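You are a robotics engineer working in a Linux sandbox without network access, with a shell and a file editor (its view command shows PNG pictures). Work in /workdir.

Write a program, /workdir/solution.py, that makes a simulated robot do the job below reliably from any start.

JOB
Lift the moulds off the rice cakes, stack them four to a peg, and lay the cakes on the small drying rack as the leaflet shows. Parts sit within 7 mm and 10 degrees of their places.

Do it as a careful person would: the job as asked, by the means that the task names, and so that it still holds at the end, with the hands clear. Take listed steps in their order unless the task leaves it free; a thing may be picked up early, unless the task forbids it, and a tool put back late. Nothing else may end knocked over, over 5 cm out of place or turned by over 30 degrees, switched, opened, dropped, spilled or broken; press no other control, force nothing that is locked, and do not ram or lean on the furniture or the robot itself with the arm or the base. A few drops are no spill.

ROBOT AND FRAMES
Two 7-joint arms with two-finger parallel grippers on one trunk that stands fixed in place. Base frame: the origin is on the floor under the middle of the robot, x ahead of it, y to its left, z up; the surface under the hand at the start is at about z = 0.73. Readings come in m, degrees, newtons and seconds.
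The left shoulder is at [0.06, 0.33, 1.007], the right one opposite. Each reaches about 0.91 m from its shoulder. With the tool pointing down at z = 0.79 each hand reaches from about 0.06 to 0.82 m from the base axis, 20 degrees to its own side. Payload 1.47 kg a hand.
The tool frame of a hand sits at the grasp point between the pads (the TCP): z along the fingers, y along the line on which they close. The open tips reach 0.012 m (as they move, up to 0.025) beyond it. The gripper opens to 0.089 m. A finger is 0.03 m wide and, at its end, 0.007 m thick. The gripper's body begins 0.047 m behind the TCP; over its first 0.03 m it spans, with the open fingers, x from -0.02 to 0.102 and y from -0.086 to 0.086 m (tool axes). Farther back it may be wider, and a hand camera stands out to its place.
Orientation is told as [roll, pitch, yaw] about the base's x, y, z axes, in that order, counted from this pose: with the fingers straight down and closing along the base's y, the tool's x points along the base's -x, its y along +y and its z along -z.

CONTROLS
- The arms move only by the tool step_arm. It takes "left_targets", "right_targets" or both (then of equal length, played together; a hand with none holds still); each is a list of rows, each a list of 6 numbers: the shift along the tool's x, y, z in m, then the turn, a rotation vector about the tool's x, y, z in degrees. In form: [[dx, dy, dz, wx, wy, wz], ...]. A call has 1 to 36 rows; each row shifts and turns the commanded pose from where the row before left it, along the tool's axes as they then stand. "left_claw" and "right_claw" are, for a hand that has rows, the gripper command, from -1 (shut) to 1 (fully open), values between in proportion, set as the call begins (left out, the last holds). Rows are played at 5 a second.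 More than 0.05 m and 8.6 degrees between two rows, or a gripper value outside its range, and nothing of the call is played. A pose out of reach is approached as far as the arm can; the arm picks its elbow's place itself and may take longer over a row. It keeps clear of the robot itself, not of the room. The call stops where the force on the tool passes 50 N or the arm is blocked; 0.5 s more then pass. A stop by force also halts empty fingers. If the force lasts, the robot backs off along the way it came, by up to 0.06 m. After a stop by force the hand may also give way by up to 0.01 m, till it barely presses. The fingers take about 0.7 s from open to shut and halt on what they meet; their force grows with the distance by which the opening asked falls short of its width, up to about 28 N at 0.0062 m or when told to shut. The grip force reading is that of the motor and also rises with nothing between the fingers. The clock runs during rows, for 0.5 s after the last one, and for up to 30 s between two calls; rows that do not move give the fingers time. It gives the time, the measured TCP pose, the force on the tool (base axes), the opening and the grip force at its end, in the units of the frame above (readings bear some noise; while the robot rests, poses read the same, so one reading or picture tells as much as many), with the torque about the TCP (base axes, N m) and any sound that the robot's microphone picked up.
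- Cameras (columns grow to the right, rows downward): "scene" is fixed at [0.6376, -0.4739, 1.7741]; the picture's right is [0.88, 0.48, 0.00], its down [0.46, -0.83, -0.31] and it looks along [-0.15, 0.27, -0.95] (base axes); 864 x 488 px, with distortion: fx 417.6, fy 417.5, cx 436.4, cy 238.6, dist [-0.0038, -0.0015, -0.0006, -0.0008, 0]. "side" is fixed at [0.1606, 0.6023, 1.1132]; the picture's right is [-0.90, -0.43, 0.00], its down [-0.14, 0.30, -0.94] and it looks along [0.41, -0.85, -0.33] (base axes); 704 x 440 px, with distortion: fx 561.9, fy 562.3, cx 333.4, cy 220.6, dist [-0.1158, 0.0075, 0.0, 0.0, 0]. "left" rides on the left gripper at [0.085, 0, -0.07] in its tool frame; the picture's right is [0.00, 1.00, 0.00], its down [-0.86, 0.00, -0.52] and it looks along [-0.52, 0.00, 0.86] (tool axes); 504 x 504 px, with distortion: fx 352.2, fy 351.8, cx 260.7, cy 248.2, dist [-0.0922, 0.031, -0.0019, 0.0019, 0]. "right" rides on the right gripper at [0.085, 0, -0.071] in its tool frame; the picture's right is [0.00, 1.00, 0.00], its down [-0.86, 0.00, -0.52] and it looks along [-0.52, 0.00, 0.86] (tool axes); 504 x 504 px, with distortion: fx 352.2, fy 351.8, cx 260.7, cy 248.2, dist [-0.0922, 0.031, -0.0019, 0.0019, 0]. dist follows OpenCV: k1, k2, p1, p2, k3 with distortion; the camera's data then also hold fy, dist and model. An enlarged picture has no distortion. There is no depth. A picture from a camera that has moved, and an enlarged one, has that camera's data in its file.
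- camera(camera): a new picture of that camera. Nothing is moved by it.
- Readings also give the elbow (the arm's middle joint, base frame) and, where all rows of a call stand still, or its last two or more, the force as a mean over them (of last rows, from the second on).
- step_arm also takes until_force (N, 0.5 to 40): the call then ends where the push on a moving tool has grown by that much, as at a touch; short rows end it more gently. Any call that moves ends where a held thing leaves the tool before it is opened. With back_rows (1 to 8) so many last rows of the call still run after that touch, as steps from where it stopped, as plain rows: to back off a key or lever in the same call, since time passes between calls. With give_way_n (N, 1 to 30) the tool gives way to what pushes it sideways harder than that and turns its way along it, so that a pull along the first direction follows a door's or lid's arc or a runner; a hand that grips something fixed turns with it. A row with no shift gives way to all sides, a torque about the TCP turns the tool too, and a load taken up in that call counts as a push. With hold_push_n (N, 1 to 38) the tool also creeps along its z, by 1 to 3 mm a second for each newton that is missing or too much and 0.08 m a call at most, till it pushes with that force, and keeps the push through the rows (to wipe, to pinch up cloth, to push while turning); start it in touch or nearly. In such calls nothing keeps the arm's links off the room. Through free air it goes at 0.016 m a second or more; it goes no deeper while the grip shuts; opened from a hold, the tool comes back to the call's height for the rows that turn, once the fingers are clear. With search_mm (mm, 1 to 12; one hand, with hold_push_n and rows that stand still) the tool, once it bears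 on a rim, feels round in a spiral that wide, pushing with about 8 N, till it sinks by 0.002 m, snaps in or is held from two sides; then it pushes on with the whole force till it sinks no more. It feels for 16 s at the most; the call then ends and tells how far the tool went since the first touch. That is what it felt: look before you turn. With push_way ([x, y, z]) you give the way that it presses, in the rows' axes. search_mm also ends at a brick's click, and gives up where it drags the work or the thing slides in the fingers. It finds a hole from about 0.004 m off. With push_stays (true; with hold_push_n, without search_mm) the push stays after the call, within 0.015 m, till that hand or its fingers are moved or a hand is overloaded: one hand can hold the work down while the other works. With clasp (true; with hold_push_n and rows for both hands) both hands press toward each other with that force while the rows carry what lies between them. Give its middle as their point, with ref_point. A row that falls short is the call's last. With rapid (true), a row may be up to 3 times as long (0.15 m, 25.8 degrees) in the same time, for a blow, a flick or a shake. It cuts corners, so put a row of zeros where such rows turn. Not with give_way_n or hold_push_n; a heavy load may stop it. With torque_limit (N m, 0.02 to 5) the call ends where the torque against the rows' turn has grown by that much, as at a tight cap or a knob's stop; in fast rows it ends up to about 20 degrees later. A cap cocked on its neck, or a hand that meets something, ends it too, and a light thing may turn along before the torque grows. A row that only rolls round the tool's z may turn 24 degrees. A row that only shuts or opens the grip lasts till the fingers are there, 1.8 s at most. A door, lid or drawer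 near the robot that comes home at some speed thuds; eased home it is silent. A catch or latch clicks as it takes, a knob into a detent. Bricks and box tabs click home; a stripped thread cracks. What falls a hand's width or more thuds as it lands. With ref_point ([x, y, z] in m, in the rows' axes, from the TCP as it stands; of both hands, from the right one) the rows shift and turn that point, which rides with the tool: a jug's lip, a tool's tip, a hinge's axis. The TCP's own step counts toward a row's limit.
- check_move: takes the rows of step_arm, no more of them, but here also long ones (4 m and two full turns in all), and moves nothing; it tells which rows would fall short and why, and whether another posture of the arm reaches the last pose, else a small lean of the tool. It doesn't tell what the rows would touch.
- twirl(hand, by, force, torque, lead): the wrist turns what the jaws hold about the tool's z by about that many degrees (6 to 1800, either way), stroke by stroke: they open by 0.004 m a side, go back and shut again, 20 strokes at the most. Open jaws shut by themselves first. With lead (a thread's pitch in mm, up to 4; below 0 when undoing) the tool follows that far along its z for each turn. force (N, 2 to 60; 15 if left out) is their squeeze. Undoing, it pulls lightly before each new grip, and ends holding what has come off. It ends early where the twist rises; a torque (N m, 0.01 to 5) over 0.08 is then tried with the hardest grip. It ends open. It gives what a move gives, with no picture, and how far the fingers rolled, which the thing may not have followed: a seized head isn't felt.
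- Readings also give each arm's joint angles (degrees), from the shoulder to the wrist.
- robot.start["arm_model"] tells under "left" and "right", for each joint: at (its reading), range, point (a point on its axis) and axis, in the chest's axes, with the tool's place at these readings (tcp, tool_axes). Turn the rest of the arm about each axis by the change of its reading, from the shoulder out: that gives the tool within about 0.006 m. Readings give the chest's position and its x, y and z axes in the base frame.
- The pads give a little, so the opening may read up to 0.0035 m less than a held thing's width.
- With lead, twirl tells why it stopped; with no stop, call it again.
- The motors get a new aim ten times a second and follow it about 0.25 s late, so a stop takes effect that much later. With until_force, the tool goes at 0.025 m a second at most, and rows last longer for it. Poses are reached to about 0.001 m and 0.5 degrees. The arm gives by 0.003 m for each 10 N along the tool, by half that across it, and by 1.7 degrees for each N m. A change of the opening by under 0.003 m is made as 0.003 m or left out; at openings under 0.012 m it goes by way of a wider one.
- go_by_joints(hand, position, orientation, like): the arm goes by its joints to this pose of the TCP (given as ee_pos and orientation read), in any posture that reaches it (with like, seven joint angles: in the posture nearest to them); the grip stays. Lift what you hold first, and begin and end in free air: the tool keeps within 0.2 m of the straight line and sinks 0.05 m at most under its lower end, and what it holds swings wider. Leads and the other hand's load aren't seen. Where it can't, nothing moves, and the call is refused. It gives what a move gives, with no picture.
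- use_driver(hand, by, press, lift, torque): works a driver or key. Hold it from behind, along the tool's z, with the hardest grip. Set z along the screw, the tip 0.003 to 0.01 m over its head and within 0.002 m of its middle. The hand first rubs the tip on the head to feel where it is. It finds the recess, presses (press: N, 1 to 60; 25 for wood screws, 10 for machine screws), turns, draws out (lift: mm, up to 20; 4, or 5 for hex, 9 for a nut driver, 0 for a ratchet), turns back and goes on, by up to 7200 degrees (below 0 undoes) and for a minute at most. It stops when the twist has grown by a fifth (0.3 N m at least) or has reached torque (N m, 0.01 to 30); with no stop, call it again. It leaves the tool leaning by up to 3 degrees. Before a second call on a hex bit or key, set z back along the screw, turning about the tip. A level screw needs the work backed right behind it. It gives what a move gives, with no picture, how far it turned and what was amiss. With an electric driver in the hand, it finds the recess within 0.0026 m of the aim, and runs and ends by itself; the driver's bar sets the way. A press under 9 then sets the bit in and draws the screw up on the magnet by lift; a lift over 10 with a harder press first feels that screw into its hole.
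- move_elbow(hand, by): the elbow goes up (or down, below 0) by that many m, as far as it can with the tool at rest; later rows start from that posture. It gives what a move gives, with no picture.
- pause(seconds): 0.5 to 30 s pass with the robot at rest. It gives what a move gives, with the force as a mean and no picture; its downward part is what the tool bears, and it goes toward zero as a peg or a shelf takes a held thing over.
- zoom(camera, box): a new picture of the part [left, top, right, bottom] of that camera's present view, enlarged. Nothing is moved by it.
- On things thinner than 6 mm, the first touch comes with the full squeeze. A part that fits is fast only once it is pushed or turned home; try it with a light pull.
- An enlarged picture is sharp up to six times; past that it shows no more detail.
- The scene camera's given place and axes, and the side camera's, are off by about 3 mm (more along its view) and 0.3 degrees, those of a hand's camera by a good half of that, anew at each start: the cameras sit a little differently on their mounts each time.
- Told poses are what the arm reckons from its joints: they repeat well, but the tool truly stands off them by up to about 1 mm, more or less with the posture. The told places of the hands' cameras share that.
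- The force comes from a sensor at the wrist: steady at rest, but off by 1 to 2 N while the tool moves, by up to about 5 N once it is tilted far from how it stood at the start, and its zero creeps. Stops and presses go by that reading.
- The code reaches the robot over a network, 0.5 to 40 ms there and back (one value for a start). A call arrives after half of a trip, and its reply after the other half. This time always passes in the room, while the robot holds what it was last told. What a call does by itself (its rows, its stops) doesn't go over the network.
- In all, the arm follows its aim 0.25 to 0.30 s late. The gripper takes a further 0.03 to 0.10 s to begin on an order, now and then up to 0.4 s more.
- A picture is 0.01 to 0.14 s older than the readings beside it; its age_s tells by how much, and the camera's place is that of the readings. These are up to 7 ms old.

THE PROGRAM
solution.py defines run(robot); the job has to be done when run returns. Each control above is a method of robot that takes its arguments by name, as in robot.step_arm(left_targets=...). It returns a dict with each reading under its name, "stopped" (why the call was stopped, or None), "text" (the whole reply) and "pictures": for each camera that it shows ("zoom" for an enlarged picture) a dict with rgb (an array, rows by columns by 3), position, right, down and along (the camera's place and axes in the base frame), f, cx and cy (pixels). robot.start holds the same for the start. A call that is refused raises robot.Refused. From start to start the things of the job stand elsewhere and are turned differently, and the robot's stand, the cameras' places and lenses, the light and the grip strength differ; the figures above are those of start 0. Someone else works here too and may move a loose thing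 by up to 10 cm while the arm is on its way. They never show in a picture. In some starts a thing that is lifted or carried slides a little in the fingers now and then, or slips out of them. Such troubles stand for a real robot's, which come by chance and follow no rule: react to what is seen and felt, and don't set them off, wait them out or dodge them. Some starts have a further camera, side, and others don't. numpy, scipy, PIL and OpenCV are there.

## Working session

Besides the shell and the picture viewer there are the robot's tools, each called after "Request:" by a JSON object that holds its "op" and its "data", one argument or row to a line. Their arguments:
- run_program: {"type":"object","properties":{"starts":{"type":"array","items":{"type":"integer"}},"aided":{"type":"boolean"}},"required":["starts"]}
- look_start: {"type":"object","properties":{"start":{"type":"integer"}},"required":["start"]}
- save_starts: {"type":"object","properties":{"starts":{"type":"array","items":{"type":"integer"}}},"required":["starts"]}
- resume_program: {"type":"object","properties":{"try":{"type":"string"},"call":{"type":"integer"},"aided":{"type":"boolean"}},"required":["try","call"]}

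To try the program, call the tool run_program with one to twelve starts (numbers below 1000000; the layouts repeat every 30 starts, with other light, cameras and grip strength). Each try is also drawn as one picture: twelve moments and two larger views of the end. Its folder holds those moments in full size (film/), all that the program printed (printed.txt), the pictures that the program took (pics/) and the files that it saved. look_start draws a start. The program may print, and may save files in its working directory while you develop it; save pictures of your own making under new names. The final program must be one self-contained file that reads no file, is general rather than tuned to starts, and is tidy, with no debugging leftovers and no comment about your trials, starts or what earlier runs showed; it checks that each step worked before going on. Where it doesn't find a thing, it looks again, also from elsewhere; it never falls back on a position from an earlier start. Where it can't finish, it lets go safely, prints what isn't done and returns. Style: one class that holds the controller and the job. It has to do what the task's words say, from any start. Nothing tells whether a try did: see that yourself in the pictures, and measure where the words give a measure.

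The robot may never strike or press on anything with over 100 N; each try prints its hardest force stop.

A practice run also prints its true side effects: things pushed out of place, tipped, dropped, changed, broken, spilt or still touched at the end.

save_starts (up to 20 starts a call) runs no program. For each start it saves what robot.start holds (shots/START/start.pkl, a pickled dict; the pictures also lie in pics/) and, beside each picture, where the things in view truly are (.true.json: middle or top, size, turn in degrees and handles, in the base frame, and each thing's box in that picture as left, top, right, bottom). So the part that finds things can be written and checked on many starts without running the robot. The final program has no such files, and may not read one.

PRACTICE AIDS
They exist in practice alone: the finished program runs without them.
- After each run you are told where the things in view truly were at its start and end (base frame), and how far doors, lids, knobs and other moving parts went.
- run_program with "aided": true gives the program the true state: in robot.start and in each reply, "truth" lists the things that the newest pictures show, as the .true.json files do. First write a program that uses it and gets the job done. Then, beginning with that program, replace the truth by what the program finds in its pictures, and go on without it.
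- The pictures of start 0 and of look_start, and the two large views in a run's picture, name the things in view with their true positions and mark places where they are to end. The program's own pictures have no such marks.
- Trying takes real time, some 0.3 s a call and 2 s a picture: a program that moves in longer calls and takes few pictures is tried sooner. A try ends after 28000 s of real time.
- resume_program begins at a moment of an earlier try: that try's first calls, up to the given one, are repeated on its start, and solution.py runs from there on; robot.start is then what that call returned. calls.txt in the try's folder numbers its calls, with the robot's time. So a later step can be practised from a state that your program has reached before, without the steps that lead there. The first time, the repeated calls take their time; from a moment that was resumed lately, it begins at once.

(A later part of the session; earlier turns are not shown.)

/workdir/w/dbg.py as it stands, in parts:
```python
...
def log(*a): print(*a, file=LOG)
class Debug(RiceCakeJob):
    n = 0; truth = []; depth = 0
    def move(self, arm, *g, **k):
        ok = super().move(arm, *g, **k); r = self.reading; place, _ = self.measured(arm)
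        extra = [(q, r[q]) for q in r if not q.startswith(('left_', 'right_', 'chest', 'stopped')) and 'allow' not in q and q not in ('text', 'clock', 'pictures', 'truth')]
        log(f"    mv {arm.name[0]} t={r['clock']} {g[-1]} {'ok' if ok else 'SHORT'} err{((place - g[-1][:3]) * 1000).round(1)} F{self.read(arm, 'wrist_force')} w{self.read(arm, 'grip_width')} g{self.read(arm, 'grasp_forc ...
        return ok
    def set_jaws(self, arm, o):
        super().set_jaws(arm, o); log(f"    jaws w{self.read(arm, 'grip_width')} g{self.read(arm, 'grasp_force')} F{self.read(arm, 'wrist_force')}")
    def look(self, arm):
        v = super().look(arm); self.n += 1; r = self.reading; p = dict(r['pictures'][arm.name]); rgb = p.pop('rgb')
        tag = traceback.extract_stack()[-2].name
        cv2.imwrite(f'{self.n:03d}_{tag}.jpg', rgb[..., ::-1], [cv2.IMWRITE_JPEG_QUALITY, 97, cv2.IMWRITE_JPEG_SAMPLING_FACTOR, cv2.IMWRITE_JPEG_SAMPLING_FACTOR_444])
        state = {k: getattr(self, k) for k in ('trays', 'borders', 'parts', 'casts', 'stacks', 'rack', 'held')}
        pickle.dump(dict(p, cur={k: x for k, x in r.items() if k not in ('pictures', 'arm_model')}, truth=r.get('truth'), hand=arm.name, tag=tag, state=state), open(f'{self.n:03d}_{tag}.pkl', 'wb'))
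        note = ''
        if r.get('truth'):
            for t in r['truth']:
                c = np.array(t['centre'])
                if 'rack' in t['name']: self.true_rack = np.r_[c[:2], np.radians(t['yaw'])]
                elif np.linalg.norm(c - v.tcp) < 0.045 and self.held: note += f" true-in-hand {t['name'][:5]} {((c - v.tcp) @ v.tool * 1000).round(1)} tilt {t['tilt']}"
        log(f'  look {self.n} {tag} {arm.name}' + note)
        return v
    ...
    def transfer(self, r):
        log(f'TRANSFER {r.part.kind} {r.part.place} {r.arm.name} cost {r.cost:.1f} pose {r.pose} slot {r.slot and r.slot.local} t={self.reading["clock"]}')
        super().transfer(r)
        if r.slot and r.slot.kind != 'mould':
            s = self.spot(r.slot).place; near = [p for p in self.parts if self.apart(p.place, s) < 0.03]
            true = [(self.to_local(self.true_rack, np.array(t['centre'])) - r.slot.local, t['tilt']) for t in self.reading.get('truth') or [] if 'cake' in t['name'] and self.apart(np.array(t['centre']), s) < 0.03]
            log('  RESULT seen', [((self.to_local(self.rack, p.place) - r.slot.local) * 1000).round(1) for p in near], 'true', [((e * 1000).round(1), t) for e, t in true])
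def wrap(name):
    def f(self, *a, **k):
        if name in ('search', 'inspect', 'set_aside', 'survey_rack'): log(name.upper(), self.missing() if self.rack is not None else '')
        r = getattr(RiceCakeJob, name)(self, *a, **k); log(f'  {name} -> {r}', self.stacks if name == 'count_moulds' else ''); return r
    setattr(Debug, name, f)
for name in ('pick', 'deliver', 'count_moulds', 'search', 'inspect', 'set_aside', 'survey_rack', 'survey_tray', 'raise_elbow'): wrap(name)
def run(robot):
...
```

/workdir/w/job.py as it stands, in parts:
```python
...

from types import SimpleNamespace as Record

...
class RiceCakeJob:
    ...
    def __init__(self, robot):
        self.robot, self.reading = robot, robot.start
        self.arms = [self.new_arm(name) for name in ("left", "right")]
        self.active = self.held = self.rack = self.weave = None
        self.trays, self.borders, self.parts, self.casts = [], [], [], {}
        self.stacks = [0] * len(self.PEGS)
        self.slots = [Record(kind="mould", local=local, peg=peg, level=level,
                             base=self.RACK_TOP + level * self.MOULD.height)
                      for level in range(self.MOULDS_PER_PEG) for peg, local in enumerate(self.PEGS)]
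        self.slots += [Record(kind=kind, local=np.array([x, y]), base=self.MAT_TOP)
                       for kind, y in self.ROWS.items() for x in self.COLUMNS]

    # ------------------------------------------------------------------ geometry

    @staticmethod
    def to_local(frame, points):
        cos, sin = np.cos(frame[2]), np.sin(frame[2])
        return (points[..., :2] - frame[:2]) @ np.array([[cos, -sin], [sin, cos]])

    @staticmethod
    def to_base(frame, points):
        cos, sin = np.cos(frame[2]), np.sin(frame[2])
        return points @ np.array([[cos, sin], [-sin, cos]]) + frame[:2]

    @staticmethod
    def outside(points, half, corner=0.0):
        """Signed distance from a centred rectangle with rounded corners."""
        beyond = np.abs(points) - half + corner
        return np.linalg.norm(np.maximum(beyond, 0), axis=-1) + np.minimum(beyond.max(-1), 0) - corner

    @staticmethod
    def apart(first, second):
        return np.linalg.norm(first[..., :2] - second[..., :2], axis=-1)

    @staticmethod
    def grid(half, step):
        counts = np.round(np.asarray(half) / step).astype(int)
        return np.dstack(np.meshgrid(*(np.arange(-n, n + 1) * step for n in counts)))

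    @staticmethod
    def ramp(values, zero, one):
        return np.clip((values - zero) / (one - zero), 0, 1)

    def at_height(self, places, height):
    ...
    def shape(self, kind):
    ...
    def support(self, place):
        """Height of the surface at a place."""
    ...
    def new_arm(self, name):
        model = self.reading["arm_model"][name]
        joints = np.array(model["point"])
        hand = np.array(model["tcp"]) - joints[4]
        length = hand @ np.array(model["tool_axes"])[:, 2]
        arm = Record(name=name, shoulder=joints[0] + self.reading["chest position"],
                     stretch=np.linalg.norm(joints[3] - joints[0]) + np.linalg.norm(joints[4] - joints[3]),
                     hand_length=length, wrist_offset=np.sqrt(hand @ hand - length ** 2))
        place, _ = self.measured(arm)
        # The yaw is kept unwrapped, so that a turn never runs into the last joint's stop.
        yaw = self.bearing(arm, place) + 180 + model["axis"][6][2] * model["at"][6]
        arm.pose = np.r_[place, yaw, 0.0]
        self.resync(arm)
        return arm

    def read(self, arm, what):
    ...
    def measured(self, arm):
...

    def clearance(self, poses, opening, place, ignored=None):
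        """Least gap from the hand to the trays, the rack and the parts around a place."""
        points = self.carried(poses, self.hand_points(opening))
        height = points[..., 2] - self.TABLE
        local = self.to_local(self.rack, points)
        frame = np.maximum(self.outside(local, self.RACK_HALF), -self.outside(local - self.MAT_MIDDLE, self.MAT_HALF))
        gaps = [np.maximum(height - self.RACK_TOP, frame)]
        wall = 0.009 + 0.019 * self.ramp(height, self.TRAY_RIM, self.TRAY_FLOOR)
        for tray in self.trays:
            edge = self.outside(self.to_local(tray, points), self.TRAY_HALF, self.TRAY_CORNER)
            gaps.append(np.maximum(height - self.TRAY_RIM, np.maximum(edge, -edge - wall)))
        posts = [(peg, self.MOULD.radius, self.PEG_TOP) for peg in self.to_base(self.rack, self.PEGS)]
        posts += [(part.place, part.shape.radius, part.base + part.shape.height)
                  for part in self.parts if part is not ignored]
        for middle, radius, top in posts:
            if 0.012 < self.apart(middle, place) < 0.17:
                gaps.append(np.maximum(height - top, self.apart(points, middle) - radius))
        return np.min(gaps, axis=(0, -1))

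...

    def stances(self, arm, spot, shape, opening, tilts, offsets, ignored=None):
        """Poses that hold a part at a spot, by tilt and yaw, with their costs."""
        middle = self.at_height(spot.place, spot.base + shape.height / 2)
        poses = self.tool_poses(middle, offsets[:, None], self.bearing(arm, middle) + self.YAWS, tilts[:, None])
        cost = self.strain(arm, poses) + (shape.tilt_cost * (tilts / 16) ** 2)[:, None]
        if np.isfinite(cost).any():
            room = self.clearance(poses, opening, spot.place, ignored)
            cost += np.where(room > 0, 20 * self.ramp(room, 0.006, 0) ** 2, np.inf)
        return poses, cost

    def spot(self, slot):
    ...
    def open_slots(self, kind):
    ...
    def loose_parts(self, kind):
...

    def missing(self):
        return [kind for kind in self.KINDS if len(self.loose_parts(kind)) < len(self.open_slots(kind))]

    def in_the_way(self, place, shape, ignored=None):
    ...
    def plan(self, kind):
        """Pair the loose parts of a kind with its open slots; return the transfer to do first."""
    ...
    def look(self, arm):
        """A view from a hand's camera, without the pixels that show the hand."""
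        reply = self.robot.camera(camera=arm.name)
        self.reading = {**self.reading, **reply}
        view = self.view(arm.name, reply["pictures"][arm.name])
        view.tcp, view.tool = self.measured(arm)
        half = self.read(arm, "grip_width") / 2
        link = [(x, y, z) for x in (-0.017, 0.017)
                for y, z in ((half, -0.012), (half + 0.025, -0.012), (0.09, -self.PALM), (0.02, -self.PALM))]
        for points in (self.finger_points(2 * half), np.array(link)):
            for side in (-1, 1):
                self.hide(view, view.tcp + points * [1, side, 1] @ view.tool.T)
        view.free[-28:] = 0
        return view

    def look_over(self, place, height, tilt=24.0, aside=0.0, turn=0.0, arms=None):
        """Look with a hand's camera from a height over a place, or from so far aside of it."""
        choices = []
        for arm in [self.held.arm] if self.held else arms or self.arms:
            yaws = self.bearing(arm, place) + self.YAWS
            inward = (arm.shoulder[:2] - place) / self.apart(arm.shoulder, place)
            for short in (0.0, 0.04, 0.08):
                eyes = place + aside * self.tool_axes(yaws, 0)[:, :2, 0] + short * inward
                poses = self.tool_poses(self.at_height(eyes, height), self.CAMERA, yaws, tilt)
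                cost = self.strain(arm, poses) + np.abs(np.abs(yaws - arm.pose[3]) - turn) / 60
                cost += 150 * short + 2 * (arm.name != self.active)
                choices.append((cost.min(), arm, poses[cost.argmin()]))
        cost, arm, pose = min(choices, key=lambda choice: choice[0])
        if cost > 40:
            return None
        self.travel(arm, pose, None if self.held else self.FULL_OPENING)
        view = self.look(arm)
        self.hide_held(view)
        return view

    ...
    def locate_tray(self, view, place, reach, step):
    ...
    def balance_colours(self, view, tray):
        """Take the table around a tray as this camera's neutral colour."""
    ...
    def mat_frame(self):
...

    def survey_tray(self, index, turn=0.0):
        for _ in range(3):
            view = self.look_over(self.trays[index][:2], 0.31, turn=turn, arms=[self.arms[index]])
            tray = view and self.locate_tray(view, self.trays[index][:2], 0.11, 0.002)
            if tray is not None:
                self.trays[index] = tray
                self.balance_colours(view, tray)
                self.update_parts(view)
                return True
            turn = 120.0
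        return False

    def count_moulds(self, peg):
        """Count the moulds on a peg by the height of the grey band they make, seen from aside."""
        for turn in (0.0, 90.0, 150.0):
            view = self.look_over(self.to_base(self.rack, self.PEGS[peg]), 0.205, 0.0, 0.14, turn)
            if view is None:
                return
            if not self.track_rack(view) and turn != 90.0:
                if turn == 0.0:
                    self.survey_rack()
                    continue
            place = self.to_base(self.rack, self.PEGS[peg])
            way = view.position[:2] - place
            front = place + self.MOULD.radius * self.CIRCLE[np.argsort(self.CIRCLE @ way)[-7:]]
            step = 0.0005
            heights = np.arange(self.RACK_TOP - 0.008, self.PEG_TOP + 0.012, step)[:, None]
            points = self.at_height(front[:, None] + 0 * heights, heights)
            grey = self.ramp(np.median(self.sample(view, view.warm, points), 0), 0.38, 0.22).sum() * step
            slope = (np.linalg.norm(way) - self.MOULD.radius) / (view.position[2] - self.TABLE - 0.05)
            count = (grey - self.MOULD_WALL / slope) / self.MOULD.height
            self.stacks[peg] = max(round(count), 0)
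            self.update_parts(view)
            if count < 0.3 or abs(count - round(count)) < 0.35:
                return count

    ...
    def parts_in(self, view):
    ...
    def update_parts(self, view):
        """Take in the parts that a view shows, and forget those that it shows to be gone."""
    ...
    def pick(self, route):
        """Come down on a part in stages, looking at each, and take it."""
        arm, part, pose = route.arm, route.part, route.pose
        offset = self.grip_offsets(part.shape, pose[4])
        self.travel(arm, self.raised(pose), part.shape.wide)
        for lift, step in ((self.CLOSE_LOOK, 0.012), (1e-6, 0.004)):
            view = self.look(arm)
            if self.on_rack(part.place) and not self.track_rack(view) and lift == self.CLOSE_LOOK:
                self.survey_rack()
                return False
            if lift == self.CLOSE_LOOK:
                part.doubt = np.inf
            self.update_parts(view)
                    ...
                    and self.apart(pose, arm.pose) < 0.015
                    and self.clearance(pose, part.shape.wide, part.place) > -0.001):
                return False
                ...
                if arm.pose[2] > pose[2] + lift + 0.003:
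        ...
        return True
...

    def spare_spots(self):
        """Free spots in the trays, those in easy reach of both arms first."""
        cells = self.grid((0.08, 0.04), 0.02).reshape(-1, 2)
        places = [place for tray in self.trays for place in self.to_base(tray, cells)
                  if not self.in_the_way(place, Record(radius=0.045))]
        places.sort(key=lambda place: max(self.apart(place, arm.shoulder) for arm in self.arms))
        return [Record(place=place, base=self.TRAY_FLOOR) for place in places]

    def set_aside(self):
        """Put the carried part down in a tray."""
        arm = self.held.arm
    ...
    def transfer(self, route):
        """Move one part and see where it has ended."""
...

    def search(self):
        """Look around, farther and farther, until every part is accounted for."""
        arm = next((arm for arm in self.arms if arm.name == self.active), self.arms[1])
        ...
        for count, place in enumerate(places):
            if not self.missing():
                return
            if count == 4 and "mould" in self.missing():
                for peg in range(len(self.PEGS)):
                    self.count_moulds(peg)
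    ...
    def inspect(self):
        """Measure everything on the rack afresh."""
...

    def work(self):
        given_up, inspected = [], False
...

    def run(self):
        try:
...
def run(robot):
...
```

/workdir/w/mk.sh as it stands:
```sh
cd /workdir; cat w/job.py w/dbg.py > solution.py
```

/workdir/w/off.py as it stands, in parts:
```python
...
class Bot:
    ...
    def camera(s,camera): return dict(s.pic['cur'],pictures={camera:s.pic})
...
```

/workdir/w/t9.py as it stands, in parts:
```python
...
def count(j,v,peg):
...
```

```bash
cd /workdir/w; python - <<'E'
s=open('job.py').read()
def rep(a,b,n=1):
    global s
    assert s.count(a)>=1,a
    s=s.replace(a,b)
rep("from types import","from itertools import combinations\nfrom types import")
rep("hand_length=length, wrist_offset=np.sqrt(hand @ hand - length ** 2))","hand_length=length, wrist_offset=np.sqrt(hand @ hand - length ** 2), mount=np.zeros(6))")
rep('''    def clearance(self, poses, opening, place, ignored=None):
        """Least gap from the hand to the trays, the rack and the parts around a place."""''','''    def clearance(self, poses, opening, spot):
        """Least gap from the hand to the trays, the rack and the parts around a spot."""''')
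rep("gaps = [np.maximum(height - self.RACK_TOP, frame)]","gaps = [np.maximum(height - self.RACK_TOP, frame)] if spot.base < self.RACK_TOP else []")
rep('''        posts += [(part.place, part.shape.radius, part.base + part.shape.height)
                  for part in self.parts if part is not ignored]''','''        posts += [(part.place, part.shape.radius, part.base + part.shape.height) for part in self.parts]''')
rep("0.012 < self.apart(middle, place) < 0.17","0.012 < self.apart(middle, spot.place) < 0.17")
rep("tilts, offsets, ignored=None):","tilts, offsets):")
rep("self.clearance(poses, opening, spot.place, ignored)","self.clearance(poses, opening, spot)")
rep("self.clearance(pose, part.shape.wide, part.place)","self.clearance(pose, part.shape.wide, part)")
rep('''        view.tcp, view.tool = self.measured(arm)
''','''        view.tcp, view.tool = self.measured(arm)
        self.remount(view, arm.mount)
''')
rep('''    def look_over(''','''    @staticmethod
    def remount(view, mount):
        """Correct a view by its camera's shift and turn on the hand."""
        view.position = view.position + view.tool @ mount[:3]
        view.axes = Rotation.from_rotvec(view.tool @ mount[3:]).apply(view.axes)

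    def calibrate(self, views):
        """The camera's shift and turn that make its views agree on where the moulds lie."""
        def drift(view, part):
            ray = self.at_height(part.place, part.base + part.shape.height) - view.position
            motion = np.hstack([view.tool, np.cross(view.tool.T, ray).T])
            return motion[:2] - np.outer(ray[:2] / ray[2], motion[2])

        sightings = [(view, part) for view in views for part in self.parts_in(view) if part.kind == "mould"]
        rows, misses = [np.diag(np.repeat([0.3, 0.25], 3))], [np.zeros(6)]
        for first, second in combinations(sightings, 2):
            if self.apart(first[1].place, second[1].place) < 0.015:
                rows.append(drift(*first) - drift(*second))
                misses.append(second[1].place - first[1].place)
        return np.linalg.lstsq(np.vstack(rows), np.concatenate(misses), rcond=None)[0]

    def look_over(''')
a=s.index("    def survey_tray("); b=s.index("    def count_moulds(")
s=s[:a]+'''    def survey_tray(self, index):
        """Find a tray and its parts from three sides, which also calibrates that side's camera."""
        arm = self.arms[index]
        for turn in (0.0, 120.0, 120.0):
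            view = self.look_over(self.trays[index][:2], 0.31, turn=turn, arms=[arm])
            tray = view and self.locate_tray(view, self.trays[index][:2], 0.11, 0.004)
            if tray is not None:
                break
        else:
            return False
        self.trays[index] = tray
        self.balance_colours(view, tray)
        views = [view] + [self.look_over(tray[:2], 0.20, 0.0, 0.07, turn, [arm]) for turn in (80.0, 170.0)]
        views = list(filter(None, views))
        arm.mount = self.calibrate(views)
        for view in views:
            self.remount(view, arm.mount)
        exact = self.locate_tray(views[0], tray[:2], 0.012, 0.001)
        self.trays[index] = tray if exact is None else exact
        for view in views:
            self.update_parts(view)
        return True

'''+s[b:]
rep('''    def missing(self):
        return [kind for kind in self.KINDS if len(self.loose_parts(kind)) < len(self.open_slots(kind))]
''','''    def missing(self, kind):
        return max(len(self.open_slots(kind)) - len(self.loose_parts(kind)), 0)
''')
rep('''    def search(self):
        """Look around, farther and farther, until every part is accounted for."""''','''    def search(self, kind):
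        """Look around, farther and farther, until every part of a kind is accounted for."""''')
rep('''            if not self.missing():
                return
            if count == 4 and "mould" in self.missing():''','''            if not self.missing(kind):
                return
            if count == 4 and kind == "mould":''')
rep('''            if not self.missing():
                return

    def prepare''','''            if not any(map(self.missing, self.KINDS)):
                return

    def prepare''')
a=s.index("    def work(self):"); b=s.index("    def run(self):")
s=s[:a]+'''    def next_route(self):
        """The next transfer in the leaflet's order, after a search for parts that are missing."""
        for kind in self.KINDS:
            if self.missing(kind) > self.written_off[kind]:
                self.search(kind)
                self.written_off[kind] = self.missing(kind)
            if route := self.plan(kind):
                return route
        return None

    def work(self):
        inspected = False
        for _ in range(self.MAX_TRANSFERS):
            route = self.next_route()
            if route:
                self.transfer(route)
            elif not inspected:
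                self.inspect()
            if self.held or (inspected and not route):
                return
            inspected = not route

'''+s[b:]
rep("        self.stacks = [0] * len(self.PEGS)\n","        self.stacks = [0] * len(self.PEGS)\n        self.written_off = dict.fromkeys(self.KINDS, 0)\n")
a=s.index("    def spare_spots(self):"); b=s.index("    def set_aside(self):")
s=s[:a]+'''    def spare_spots(self):
        """Free spots in the trays, and for a mould on the mat, those in reach of both arms first."""
        cells = self.grid((0.08, 0.04), 0.02).reshape(-1, 2)
        frames = self.trays + [self.mat_frame()] * (self.held.kind == "mould")
        places = [place for frame in frames for place in self.to_base(frame, cells)
                  if not self.in_the_way(place, Record(radius=0.045))]
        places.sort(key=lambda place: max(self.apart(place, arm.shoulder) for arm in self.arms))
        return [Record(place=place, base=self.support(place)) for place in places]

'''+s[b:]
rep('"""Put the carried part down in a tray."""','"""Put the carried part down on a free spot."""')
open('job.py','w').write(s)
d=open('dbg.py').read()
d=d.replace("log(name.upper(), self.missing() if self.rack is not None else '')","log(name.upper(), a)").replace("'survey_tray', 'raise_elbow')","'survey_tray', 'raise_elbow', 'calibrate')").replace("log(f'  {name} -> {r}',","log(f'  {name} -> {(r * 1000).round(1) if name == \"calibrate\" else r}',")
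d=d.replace("for k in ('trays', 'borders', 'parts', 'casts', 'stacks', 'rack', 'held')}","for k in ('trays', 'borders', 'parts', 'casts', 'stacks', 'rack', 'held', 'arms')}")
d=d.replace("""        super().transfer(r)
""","""        true = [np.array(t['centre'][:2]) for t in self.all_truth.values() if r.part.kind[:4] in t['name'] and self.apart(np.array(t['centre']), r.part.place) < .015]
        was = r.part.place; super().transfer(r)
        if true: log('  PICK err planned', ((was - true[0]) * 1000).round(1), 'final', ((r.part.place - true[0]) * 1000).round(1))
""").replace("        if r.get('truth'):\n","        if r.get('truth'):\n            self.all_truth = {k: t for k, t in self.all_truth.items() if not any(self.apart(np.array(u['centre']), np.array(t['centre'])) < .02 for u in r['truth'])} | {(t['name'], tuple(t['centre'])): t for t in r['truth']}\n").replace("n = 0; truth = []; depth = 0","n = 0; all_truth = {}")
open('dbg.py','w').write(d)
E
sh mk.sh; python u1.py | head -8
```

```text
0 True 20 m Lm Lm-4 m8 m Lm4 m m8 b b b Lb p p p Lp8 w4 w4 w4 w8(21) head 0.011 6s
1 True 20 m8 m4 m m4 m m m m4 b b b b p p p Lp Lw w w w head 0.017 6s
2 True 20 m4 m8 m4 m4 m m m m b b b b p p p Lp Lw w w w head 0.017 6s
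3 True 20 m8 m8 m-4 m4 m m m m b b b b p p p Lp Lw w w w head 0.007 6s
4 True 20 m m-4 m4 Lm8 Lm m4 Lm m4 b b b b p p p p Lw w Lw w4 head 0.017 6s
5 True 20 Lm-4 m8 m4 Lm4 Lm m m Lm Lb b b Lb Lp Lp p p w w w Lw head 0.013 7s
6 True 20 m m m m8 m m4 m4 m4 b b b b p p Lp p w Lw Lw w head 0.017 6s
7 True 20 m4 Lm16 m8 m m-4 Lm16 m12 Lm16 b b Lb Lb4 Lp Lp p p Lw Lw w w head 0.013 7sTraceback (most recent call last):
  File "/workdir/w/u1.py", line 29, in <module>
    print(i,all(lo),len(out),' '.join(out),f'head {j.minhead:.3f} {time.time()-t0:.0f}s',flush=True)
    ~~~~~^^^^^^^^^^^^^^^^^^^^^^^^^^^^^^^^^^^^^^^^^^^^^^^^^^^^^^^^^^^^^^^^^^^^^^^^^^^^^^^^^^^^^^^^^^^
BrokenPipeError: [Errno 32] Broken pipe
Exception ignored on flushing sys.stdout:
BrokenPipeError: [Errno 32] Broken pipe
```

Request:
{"op": "run_program", "data": {
  "starts": [3,8],
  "aided": true
}}

```text
start 3: the program ran to its end; ended at 673 s after 396 calls; force stops 0; side effects: none; picture: runs/012_start3/film.png
truly, at the start (base frame, m): small drying rack middle [0.589, -0.227, 0.776], turned -95.0 degrees; white rice cake middle [0.426, 0.126, 0.742], turned -91.0 degrees; pink rice cake middle [0.424, 0.04, 0.742], turned -24.0 degrees; black rice cake middle [0.511, 0.125, 0.742], turned 43.0 degrees; deep ring mould middle [0.511, 0.125, 0.74], turned -91.0 degrees; white rice cake middle [0.51, 0.039, 0.742], turned 110.0 degrees; deep ring mould middle [0.51, 0.039, 0.74], turned -91.0 degrees; pink rice cake middle [0.597, 0.124, 0.742], turned 177.0 degrees; deep ring mould middle [0.597, 0.124, 0.74], turned -91.0 degrees; black rice cake middle [0.596, 0.038, 0.742], turned -116.0 degrees; deep ring mould middle [0.596, 0.038, 0.74], turned -91.0 degrees; pink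 rice cake middle [0.465, -0.519, 0.742], turned -39.0 degrees; white rice cake middle [0.479, -0.604, 0.742], turned 28.0 degrees; white rice cake middle [0.55, -0.506, 0.742], turned 95.0 degrees; deep ring mould middle [0.55, -0.506, 0.74], turned -81.0 degrees; black rice cake middle [0.564, -0.59, 0.742], turned 162.0 degrees
truly, at the end (base frame, m): small drying rack middle [0.589, -0.227, 0.776], turned -95.0 degrees; white rice cake middle [0.479, -0.322, 0.753], turned -51.0 degrees; pink rice cake middle [0.557, -0.188, 0.753], turned -27.0 degrees; black rice cake middle [0.624, -0.195, 0.753], turned 4.0 degrees; deep ring mould middle [0.704, -0.166, 0.786], turned -87.0 degrees; white rice cake middle [0.483, -0.253, 0.753], turned 134.0 degrees; deep ring mould middle [0.704, -0.168, 0.801], turned -93.0 degrees; pink rice cake middle [0.562, -0.121, 0.753], turned 172.0 degrees; deep ring mould middle [0.692, -0.306, 0.801], turned -91.0 degrees; black rice cake middle [0.631, -0.126, 0.753], turned -118.0 degrees; deep ring mould middle [0.704, -0.167, 0.771], turned -88.0 degrees; pink rice cake middle [0.55, -0.258, 0.753], turned -43.0 degrees; white rice cake middle [0.493, -0.115, 0.753], turned -37.0 degrees; white rice cake middle [0.488, -0.183, 0.753], turned 96.0 degrees; deep ring mould middle [0.692, -0.304, 0.786], turned -82.0 degrees; black rice cake middle [0.613, -0.331, 0.753], turned -173.0 degrees
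All moulds are stacked and all cakes laid out.

start 8: the program ran to its end; ended at 656 s after 394 calls; force stops 0; side effects: none; picture: runs/012_start8/film.png
truly, at the start (base frame, m): small drying rack middle [0.475, -0.138, 0.776], turned -100.0 degrees; white rice cake middle [0.352, 0.219, 0.742], turned -90.0 degrees; pink rice cake middle [0.352, 0.133, 0.742], turned -23.0 degrees; black rice cake middle [0.438, 0.218, 0.742], turned 44.0 degrees; deep ring mould middle [0.438, 0.218, 0.74], turned -90.0 degrees; white rice cake middle [0.438, 0.132, 0.742], turned 111.0 degrees; deep ring mould middle [0.438, 0.132, 0.74], turned -90.0 degrees; pink rice cake middle [0.524, 0.218, 0.742], turned 178.0 degrees; deep ring mould middle [0.524, 0.218, 0.74], turned -90.0 degrees; black rice cake middle [0.524, 0.132, 0.742], turned -115.0 degrees; deep ring mould middle [0.524, 0.132, 0.74], turned -90.0 degrees; pink rice cake middle [0.299, -0.408, 0.742], turned -52.0 degrees; white rice cake middle [0.293, -0.493, 0.742], turned 15.0 degrees; white rice cake middle [0.385, -0.413, 0.742], turned 82.0 degrees; deep ring mould middle [0.385, -0.413, 0.74], turned -94.0 degrees; black rice cake middle [0.379, -0.499, 0.742], turned 149.0 degrees
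truly, at the end (base frame, m): small drying rack middle [0.475, -0.138, 0.776], turned -100.0 degrees; white rice cake middle [0.391, -0.018, 0.753], turned -147.0 degrees; pink rice cake middle [0.446, -0.098, 0.753], turned -20.0 degrees; black rice cake middle [0.525, -0.044, 0.753], turned 40.0 degrees; deep ring mould middle [0.595, -0.088, 0.786], turned -91.0 degrees; white rice cake middle [0.367, -0.155, 0.753], turned 126.0 degrees; deep ring mould middle [0.572, -0.226, 0.786], turned -92.0 degrees; pink rice cake middle [0.425, -0.237, 0.753], turned 179.0 degrees; deep ring mould middle [0.572, -0.224, 0.771], turned -91.0 degrees; black rice cake middle [0.501, -0.178, 0.753], turned -114.0 degrees; deep ring mould middle [0.595, -0.089, 0.771], turned -88.0 degrees; pink rice cake middle [0.459, -0.028, 0.753], turned -73.0 degrees; white rice cake middle [0.379, -0.087, 0.753], turned -19.0 degrees; white rice cake middle [0.355, -0.223, 0.753], turned 135.0 degrees; deep ring mould middle [0.597, -0.089, 0.801], turned -93.0 degrees; black rice cake middle [0.516, -0.111, 0.753], turned -158.0 degrees
All moulds are stacked and all cakes laid out.
```

```bash
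cd /workdir; for s in 3 8; do grep -E "calibrate|RESULT|LOST|SEARCH|SET_ASIDE|SURVEY|INSPECT|SHORT|END|count_moulds ->|False|PICK" runs/012_start$s/log.txt | sed 's/array//g; s/J\[[^]]*\]//; s/  */ /g' | cut -c1-200 | awk '{printf "%s |", $0} END{print ""}'; echo; done; grep -E "true-in-hand|in hand" runs/012_start3/log.txt | head -16 | sed 's/  */ /g'| paste - -
```

```text
 calibrate -> [-0.2 0.8 -0.7 -0.2 1. 0.3]  | calibrate -> [-1.7 1.4 1.2 -2.4 -6.1 -1.5]  |SURVEY_RACK () | count_moulds -> 1.0890493882856898 [1, 0] | count_moulds -> 0.9831043957056806 [1, 1] | mv r t=134.3 [ 0.69 -0.304 0.785 137.391 5.439] SHORT err[ 2.7 -0.2 4.5] F[-1.1, -0.2, 4.6] w0.0588 g16.5 {'guard': 6.0, 'step': 0.004}  | count_moulds -> 2.0191482999221186 [1, 2] | mv r t=165.9 [ 0.701 -0.164 0.782 134.49 5.044] SHORT err[-0.6 -0.2 4.3] F[0.3, 0.2, 0.0] w0.0588 g15.7 {'guard': 6.0, 'step': 0.004} stopped in row 23 (right hand): the force on the tool changed by  | count_moulds -> 2.0386334392532497 [2, 2] | PICK err planned [-0.3 0.4] final [-0.5 1.8] | mv r t=196.2 [ 0.702 -0.164 0.801 119.38 1.532] SHORT err[0.7 0.4 4.4] F[0.1, 0.0, 0.2] w0.0576 g14.8 {'guard': 6.0, 'step': 0.004} stopped in row 20 (right hand): the force on the tool changed by as | count_moulds -> 3.013856977908331 [3, 2] | PICK err planned [1.8 1.1] final [-0.8 1.8] | mv r t=224.8 [ 0.691 -0.303 0.798 122.301 1.037] SHORT err[0.1 0.1 4.2] F[0.6, -0.5, 0.1] w0.058 g18.7 {'guard': 6.0, 'step': 0.004} stopped in row 20 (right hand): the force on the tool changed by a | count_moulds -> 3.0337418074635845 [3, 3] | PICK err planned [-0. 2.5] final [-1.1 2.5] | count_moulds -> 3.967658754081015 [4, 3] | PICK err planned [1.8 1.1] final [-1. 1.8] | pick -> False  | count_moulds -> 4.127820056443897 [4, 4] | PICK err planned [0.1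 1.8] final [-0.5 1.6] | mv r t=317.4 [ 0.626 -0.194 0.769 200.966 0. ] SHORT err[-0.2 -1. 2.9] F[0.4, 0.0, -0.1] w0.044 g2.2 {'guard': 3.0, 'step': 0.004} stopped in row 11 (right hand): the force on the tool changed by as  | PICK err planned [-1.7 4.2] final [1. 2.3] | RESULT seen [([ 0.4, -0.5])] true [(([ 0.1, -2.4]), 0)] | mv r t=346.2 [ 0.62 -0.263 0.769 149.262 0. ] SHORT err[-0.1 -0.5 1.1] F[0.2, -0.1, -0.1] w0.044 g2.1 {'guard': 3.0, 'step': 0.004} stopped in row 11 (right hand): the force on the tool changed by as | RESULT seen [([-0.3, 1.1])] true [] | mv r t=375.4 [ 0.632 -0.125 0.769 177.265 0. ] SHORT err[ 0.3 -0.4 0.3] F[0.1, -0.3, -0.1] w0.044 g3.7 {'guard': 3.0, 'step': 0.004} stopped in row 11 (right hand): the force on the tool changed by a | PICK err planned [-1.2 3.8] final [1.4 0.9] | RESULT seen [([-1.1, 0.2])] true [(([ 0.2, -1.5]), 0)] | PICK err planned [-3.6 2.6] final [1.1 0.1] | RESULT seen [([-1.9, 0.4])] true [(([-3. , -1.5]), 0)] | RESULT seen [([-1. , -1.2])] true [] | PICK err planned [0.6 1.2] final [0.6 1. ] | RESULT seen [([-0.5, 0.6])] true [(([-1.1, -0.8]), 0)] | PICK err planned [0.4 1.4] final [ 0.8 -0.5] | RESULT seen [([-0.5, -0.1])] true [(([-0.7, -1.6]), 0)] | PICK err planned [-3.1 0.6] final [0.2 1.7] | RESULT seen [([ 0.9, -0.8])] true [(([ 1.3, -1.6]), 0)] | PICK err planned [-0.8 0.3] final [-0.4 0.8] | RESULT seen [([-0.8, 0.5])] true [(([0.1, 0.7]), 0)] | PICK err planned [0.2 0.7] final [-0.5 1.1] | RESULT seen [([-1. , -0.7])] true [(([-0. , -0.5]), 0)] | PICK err planned [0.3 1.3] final [-0.6 1.7] | RESULT seen [([-0.9, 1.9])] true [(([-0.3, 2.7]), 0)] | mv r t=653.3 [ 0.495 -0.114 0.769 176.57 0. ] SHORT err[ 0.9 -1.3 0. ] F[0.2, -0.5, 0.3] w0.0436 g1.9 {'guard': 3.0, 'step': 0.004} stopped in row 11 (right hand): the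 force on the tool changed by as | PICK err planned [0.1 1.5] final [-0.2 1.5] | RESULT seen [([-1.3, -1.6])] true [(([ 1.3, -1.4]), 0)] |INSPECT () | count_moulds -> 3.9778709193580624 [4, 4] | count_moulds -> 3.987279134314178 [4, 4] |SURVEY_RACK (0.0,) |END 673.1 [('b', [-0.1, -1.1]), ('b', [0.8, -2.2]), ('b', [-1.5, -0.6]), ('b', [-3.1, -2.1]), ('p', [1.0, -0.3]), ('p', [0.7, -0.1]), ('p', [-1.4, -1.1]), ('p', [-0.4, -1.0]), ('w', [0.2, -2.4]), ('w' |

 calibrate -> [ 0.4 -0.4 0. 0.2 -2.3 -0.6]  | calibrate -> [-1.8 1.4 0.5 -0.6 -0.9 -0.1]  |SURVEY_RACK () | count_moulds -> 0.9147447002398228 [0, 1] | count_moulds -> 1.0036390811524785 [1, 1] | mv r t=131.5 [ 0.569 -0.226 0.787 221.41 9.603] SHORT err[2.3 1.5 4.2] F[0.4, -0.1, 0.5] w0.058 g16.8 {'guard': 6.0, 'step': 0.004} stopped in row 24 (right hand): the force on the tool changed by as | count_moulds -> 1.886239237167857 [1, 2] | PICK err planned [1.1 0.2] final [ 0.2 -1.2] | mv r t=160.6 [ 0.595 -0.088 0.786 316.788 -6.937] SHORT err[0.6 0.1 3.6] F[0.3, -0.4, 1.2] w0.0584 g16.3 {'guard': 6.0, 'step': 0.004} stopped in row 23 (right hand): the force on the tool changed by | count_moulds -> 1.9207164784000645 [2, 2] | PICK err planned [ 0.9 -0.7] final [ 0.9 -1. ] | mv r t=189.8 [ 0.571 -0.228 0.801 303.972 1.167] SHORT err[0.8 1.1 3.8] F[0.5, -0.4, 0.6] w0.0588 g16.5 {'guard': 6.0, 'step': 0.004} stopped in row 19 (right hand): the force on the tool changed by  | count_moulds -> 3.2638284273968425 [2, 3] | PICK err planned [ 0.1 -0.3] final [ 0.7 -0.6] | mv r t=218.4 [ 0.595 -0.09 0.799 301.733 1.587] SHORT err[0.2 0.5 3.5] F[0.2, -0.2, 0.5] w0.0588 g16.8 {'guard': 6.0, 'step': 0.004} stopped in row 20 (right hand): the force on the tool changed by a | count_moulds -> 2.870455324075037 [3, 3] | PICK err planned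 [0.6 0.8] final [ 1.2 -0.5] | mv r t=246.9 [ 0.595 -0.09 0.814 286.788 1.155] SHORT err[1.7 0.3 4.1] F[0.3, -0.3, 0.7] w0.0584 g19.2 {'guard': 6.0, 'step': 0.004} stopped in row 16 (right hand): the force on the tool changed by a | count_moulds -> 3.928052131103103 [4, 3] | PICK err planned [ 0.7 -0.1] final [ 1.3 -1.3] | mv r t=274.8 [ 0.571 -0.228 0.814 273.87 1.553] SHORT err[1.5 0.6 3.7] F[0.3, -0.4, 0.4] w0.0584 g18.8 {'guard': 6.0, 'step': 0.004} stopped in row 16 (right hand): the force on the tool changed by a | count_moulds -> 4.162849611868949 [4, 4] | mv r t=303.7 [ 0.515 -0.11 0.769 325.832 0. ] SHORT err[ 0.4 -0.2 0.7] F[0.2, -0.5, 0.5] w0.0436 g2.8 {'guard': 3.0, 'step': 0.004} stopped in row 11 (right hand): the force on the tool changed by as | PICK err planned [ 2.6 -2.8] final [1.2 0.1] | RESULT seen [([0. , 0.5])] true [(([1.3, 1.2]), 0)] | mv l t=336.4 [ 0.527 -0.042 0.769 171.51 0. ] SHORT err[-0. -1.5 5.1] F[0.1, 0.0, 0.6] w0.044 g2.1 {'guard': 3.0, 'step': 0.004} stopped in row 10 (left hand): the force on the tool changed by as muc | PICK err planned [ 2. -1.9] final [ 1.3 -0.3] | RESULT seen [([2.1, 0.3])] true [(([ 3.2, -1.6]), 0)] | RESULT seen [([1.5, 1.9])] true [] | mv r t=397.6 [ 0.502 -0.178 0.77 138.972 4. ] SHORT err[-0.2 -0.3 1.3] F[0.3, -0.4, 0.2] w0.044 g2.0 {'guard': 3.0, 'step': 0.004} stopped in row 11 (right hand): the force on the tool changed by as  | PICK err planned [ 2.5 -2.3] final [ 1.3 -1.4] | RESULT seen [([-0. , 0.4])] true [(([-0.1, -1.9]), 0)] | PICK err planned [0.7 0.3] final [ 1.4 -1.8] | RESULT seen [([0.5, 0.2])] true [(([ 0.6, -1. ]), 0)] | mv r t=456.3 [ 0.436 -0.167 0.769 135.845 0. ] SHORT err[-0.2 0.3 1.1] F[0.5, -0.8, 0.3] w0.0436 g2.3 {'guard': 3.0, 'step': 0.004} stopped in row 11 (right hand): the force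 on the tool changed by as | RESULT seen [([0.8, 0.2])] true [] | PICK err planned [-3.7 0.1] final [1.3 0.1] | RESULT seen [([1.7, 2.6])] true [(([1.7, 2.5]), 0)] | PICK err planned [-0.1 1.5] final [ 1.6 -2. ] | RESULT seen [([-0.7, 0.1])] true [(([-1.1, -0.4]), 0)] | mv r t=550.8 [ 0.368 -0.155 0.769 149.555 0. ] SHORT err[-1. -0.1 1. ] F[0.5, -0.1, -0.2] w0.044 g2.3 {'guard': 3.0, 'step': 0.004} stopped in row 11 (right hand): the force on the tool changed by as | PICK err planned [-1.5 1.9] final [ 0.4 -0.4] | RESULT seen [([ 0.6, -1. ])] true [(([0.5, 0.6]), 0)] | mv r t=580.7 [ 0.379 -0.087 0.769 194.775 0. ] SHORT err[ 0.6 -0.6 4.6] F[0.5, -0.1, -0.6] w0.0436 g2.1 {'guard': 3.0, 'step': 0.004} stopped in row 10 (right hand): the force on the tool changed by  | PICK err planned [ 1.3 -0.1] final [1.7 0.1] | RESULT seen [([ 0.2, -0.3])] true [(([1.4, 0.6]), 0)] | PICK err planned [0.1 0.7] final [ 1.2 -0.9] | RESULT seen [([-0.2, 0.3])] true [(([0.9, 0.4]), 0)] | mv r t=637.1 [ 0.356 -0.224 0.769 169.713 0. ] SHORT err[-0.9 1. 2.7] F[0.2, -0.2, 0.3] w0.0436 g2.1 {'guard': 3.0, 'step': 0.004} stopped in row 11 (right hand): the force on the tool changed by as  | PICK err planned [0.2 1.7] final [ 1.1 -1.2] | RESULT seen [([-1.1, -0.6])] true [(([0. , 0.6]), 0)] |INSPECT () | count_moulds -> 4.0819390050450455 [4, 4] | count_moulds -> 3.851819204753277 [4, 4] |SURVEY_RACK (0.0,) |END 656.0 [('b', [2.7, -1.2]), ('b', [0.9, 1.1]), ('b', [-0.7, -2.3]), ('b', [-0.9, -0.1]), ('p', [-0.0, -0.3]), ('p', [-0.1, 0.0]), ('p', [-0.8, -0.5]), ('p', [1.1, 2.2]), ('w', [0.1, -0.1]), ('w', [ |

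 in hand [-0.4 0. 18.7 8. ] -> [ 0.1 -0.8 18.1 9.5]	 in hand [-0.4 0. 18.7 8. ] -> [-0.3 -0.6 16.9 9.4]
 in hand [-0.1 0. 17.7 4. ] -> [-1.1 -0.7 15.9 5.4]	 look 22 check_load right true-in-hand deep [ 3.2 0.3 15.4] tilt 0
 in hand [-0.1 0. 17.7 4. ] -> [ 2.3 -0.3 12.9 5. ]	 look 26 check_load right true-in-hand deep [ 2.3 -0.1 17.8] tilt 0
 in hand [ 0. 0. 16.7 0. ] -> [ 1.3 0. 16.1 1.5]	 look 30 check_load right true-in-hand deep [ 1.9 0.3 15.4] tilt 1
 in hand [ 0. 0. 16.7 0. ] -> [ 1.1 -0.4 13.4 1. ]	 look 34 check_load right true-in-hand deep [ 1.7 0.3 18.4] tilt 0
 in hand [ 0. 0. 16.7 0. ] -> [ 0.4 0.2 16.3 1.8]	 look 39 check_load right true-in-hand deep [ 0.2 0.2 19.6] tilt 0
 in hand [-0.1 0. 17.7 4. ] -> [ 1.1 -0.7 18.1 5.7]	 look 43 check_load right true-in-hand black [-1.9 -0.3 18.4] tilt 0
 look 44 check_load right true-in-hand black [-2.2 0.1 19.3] tilt 0	 look 53 check_load right true-in-hand black [-0.9 -0.3 16.6] tilt 0
```

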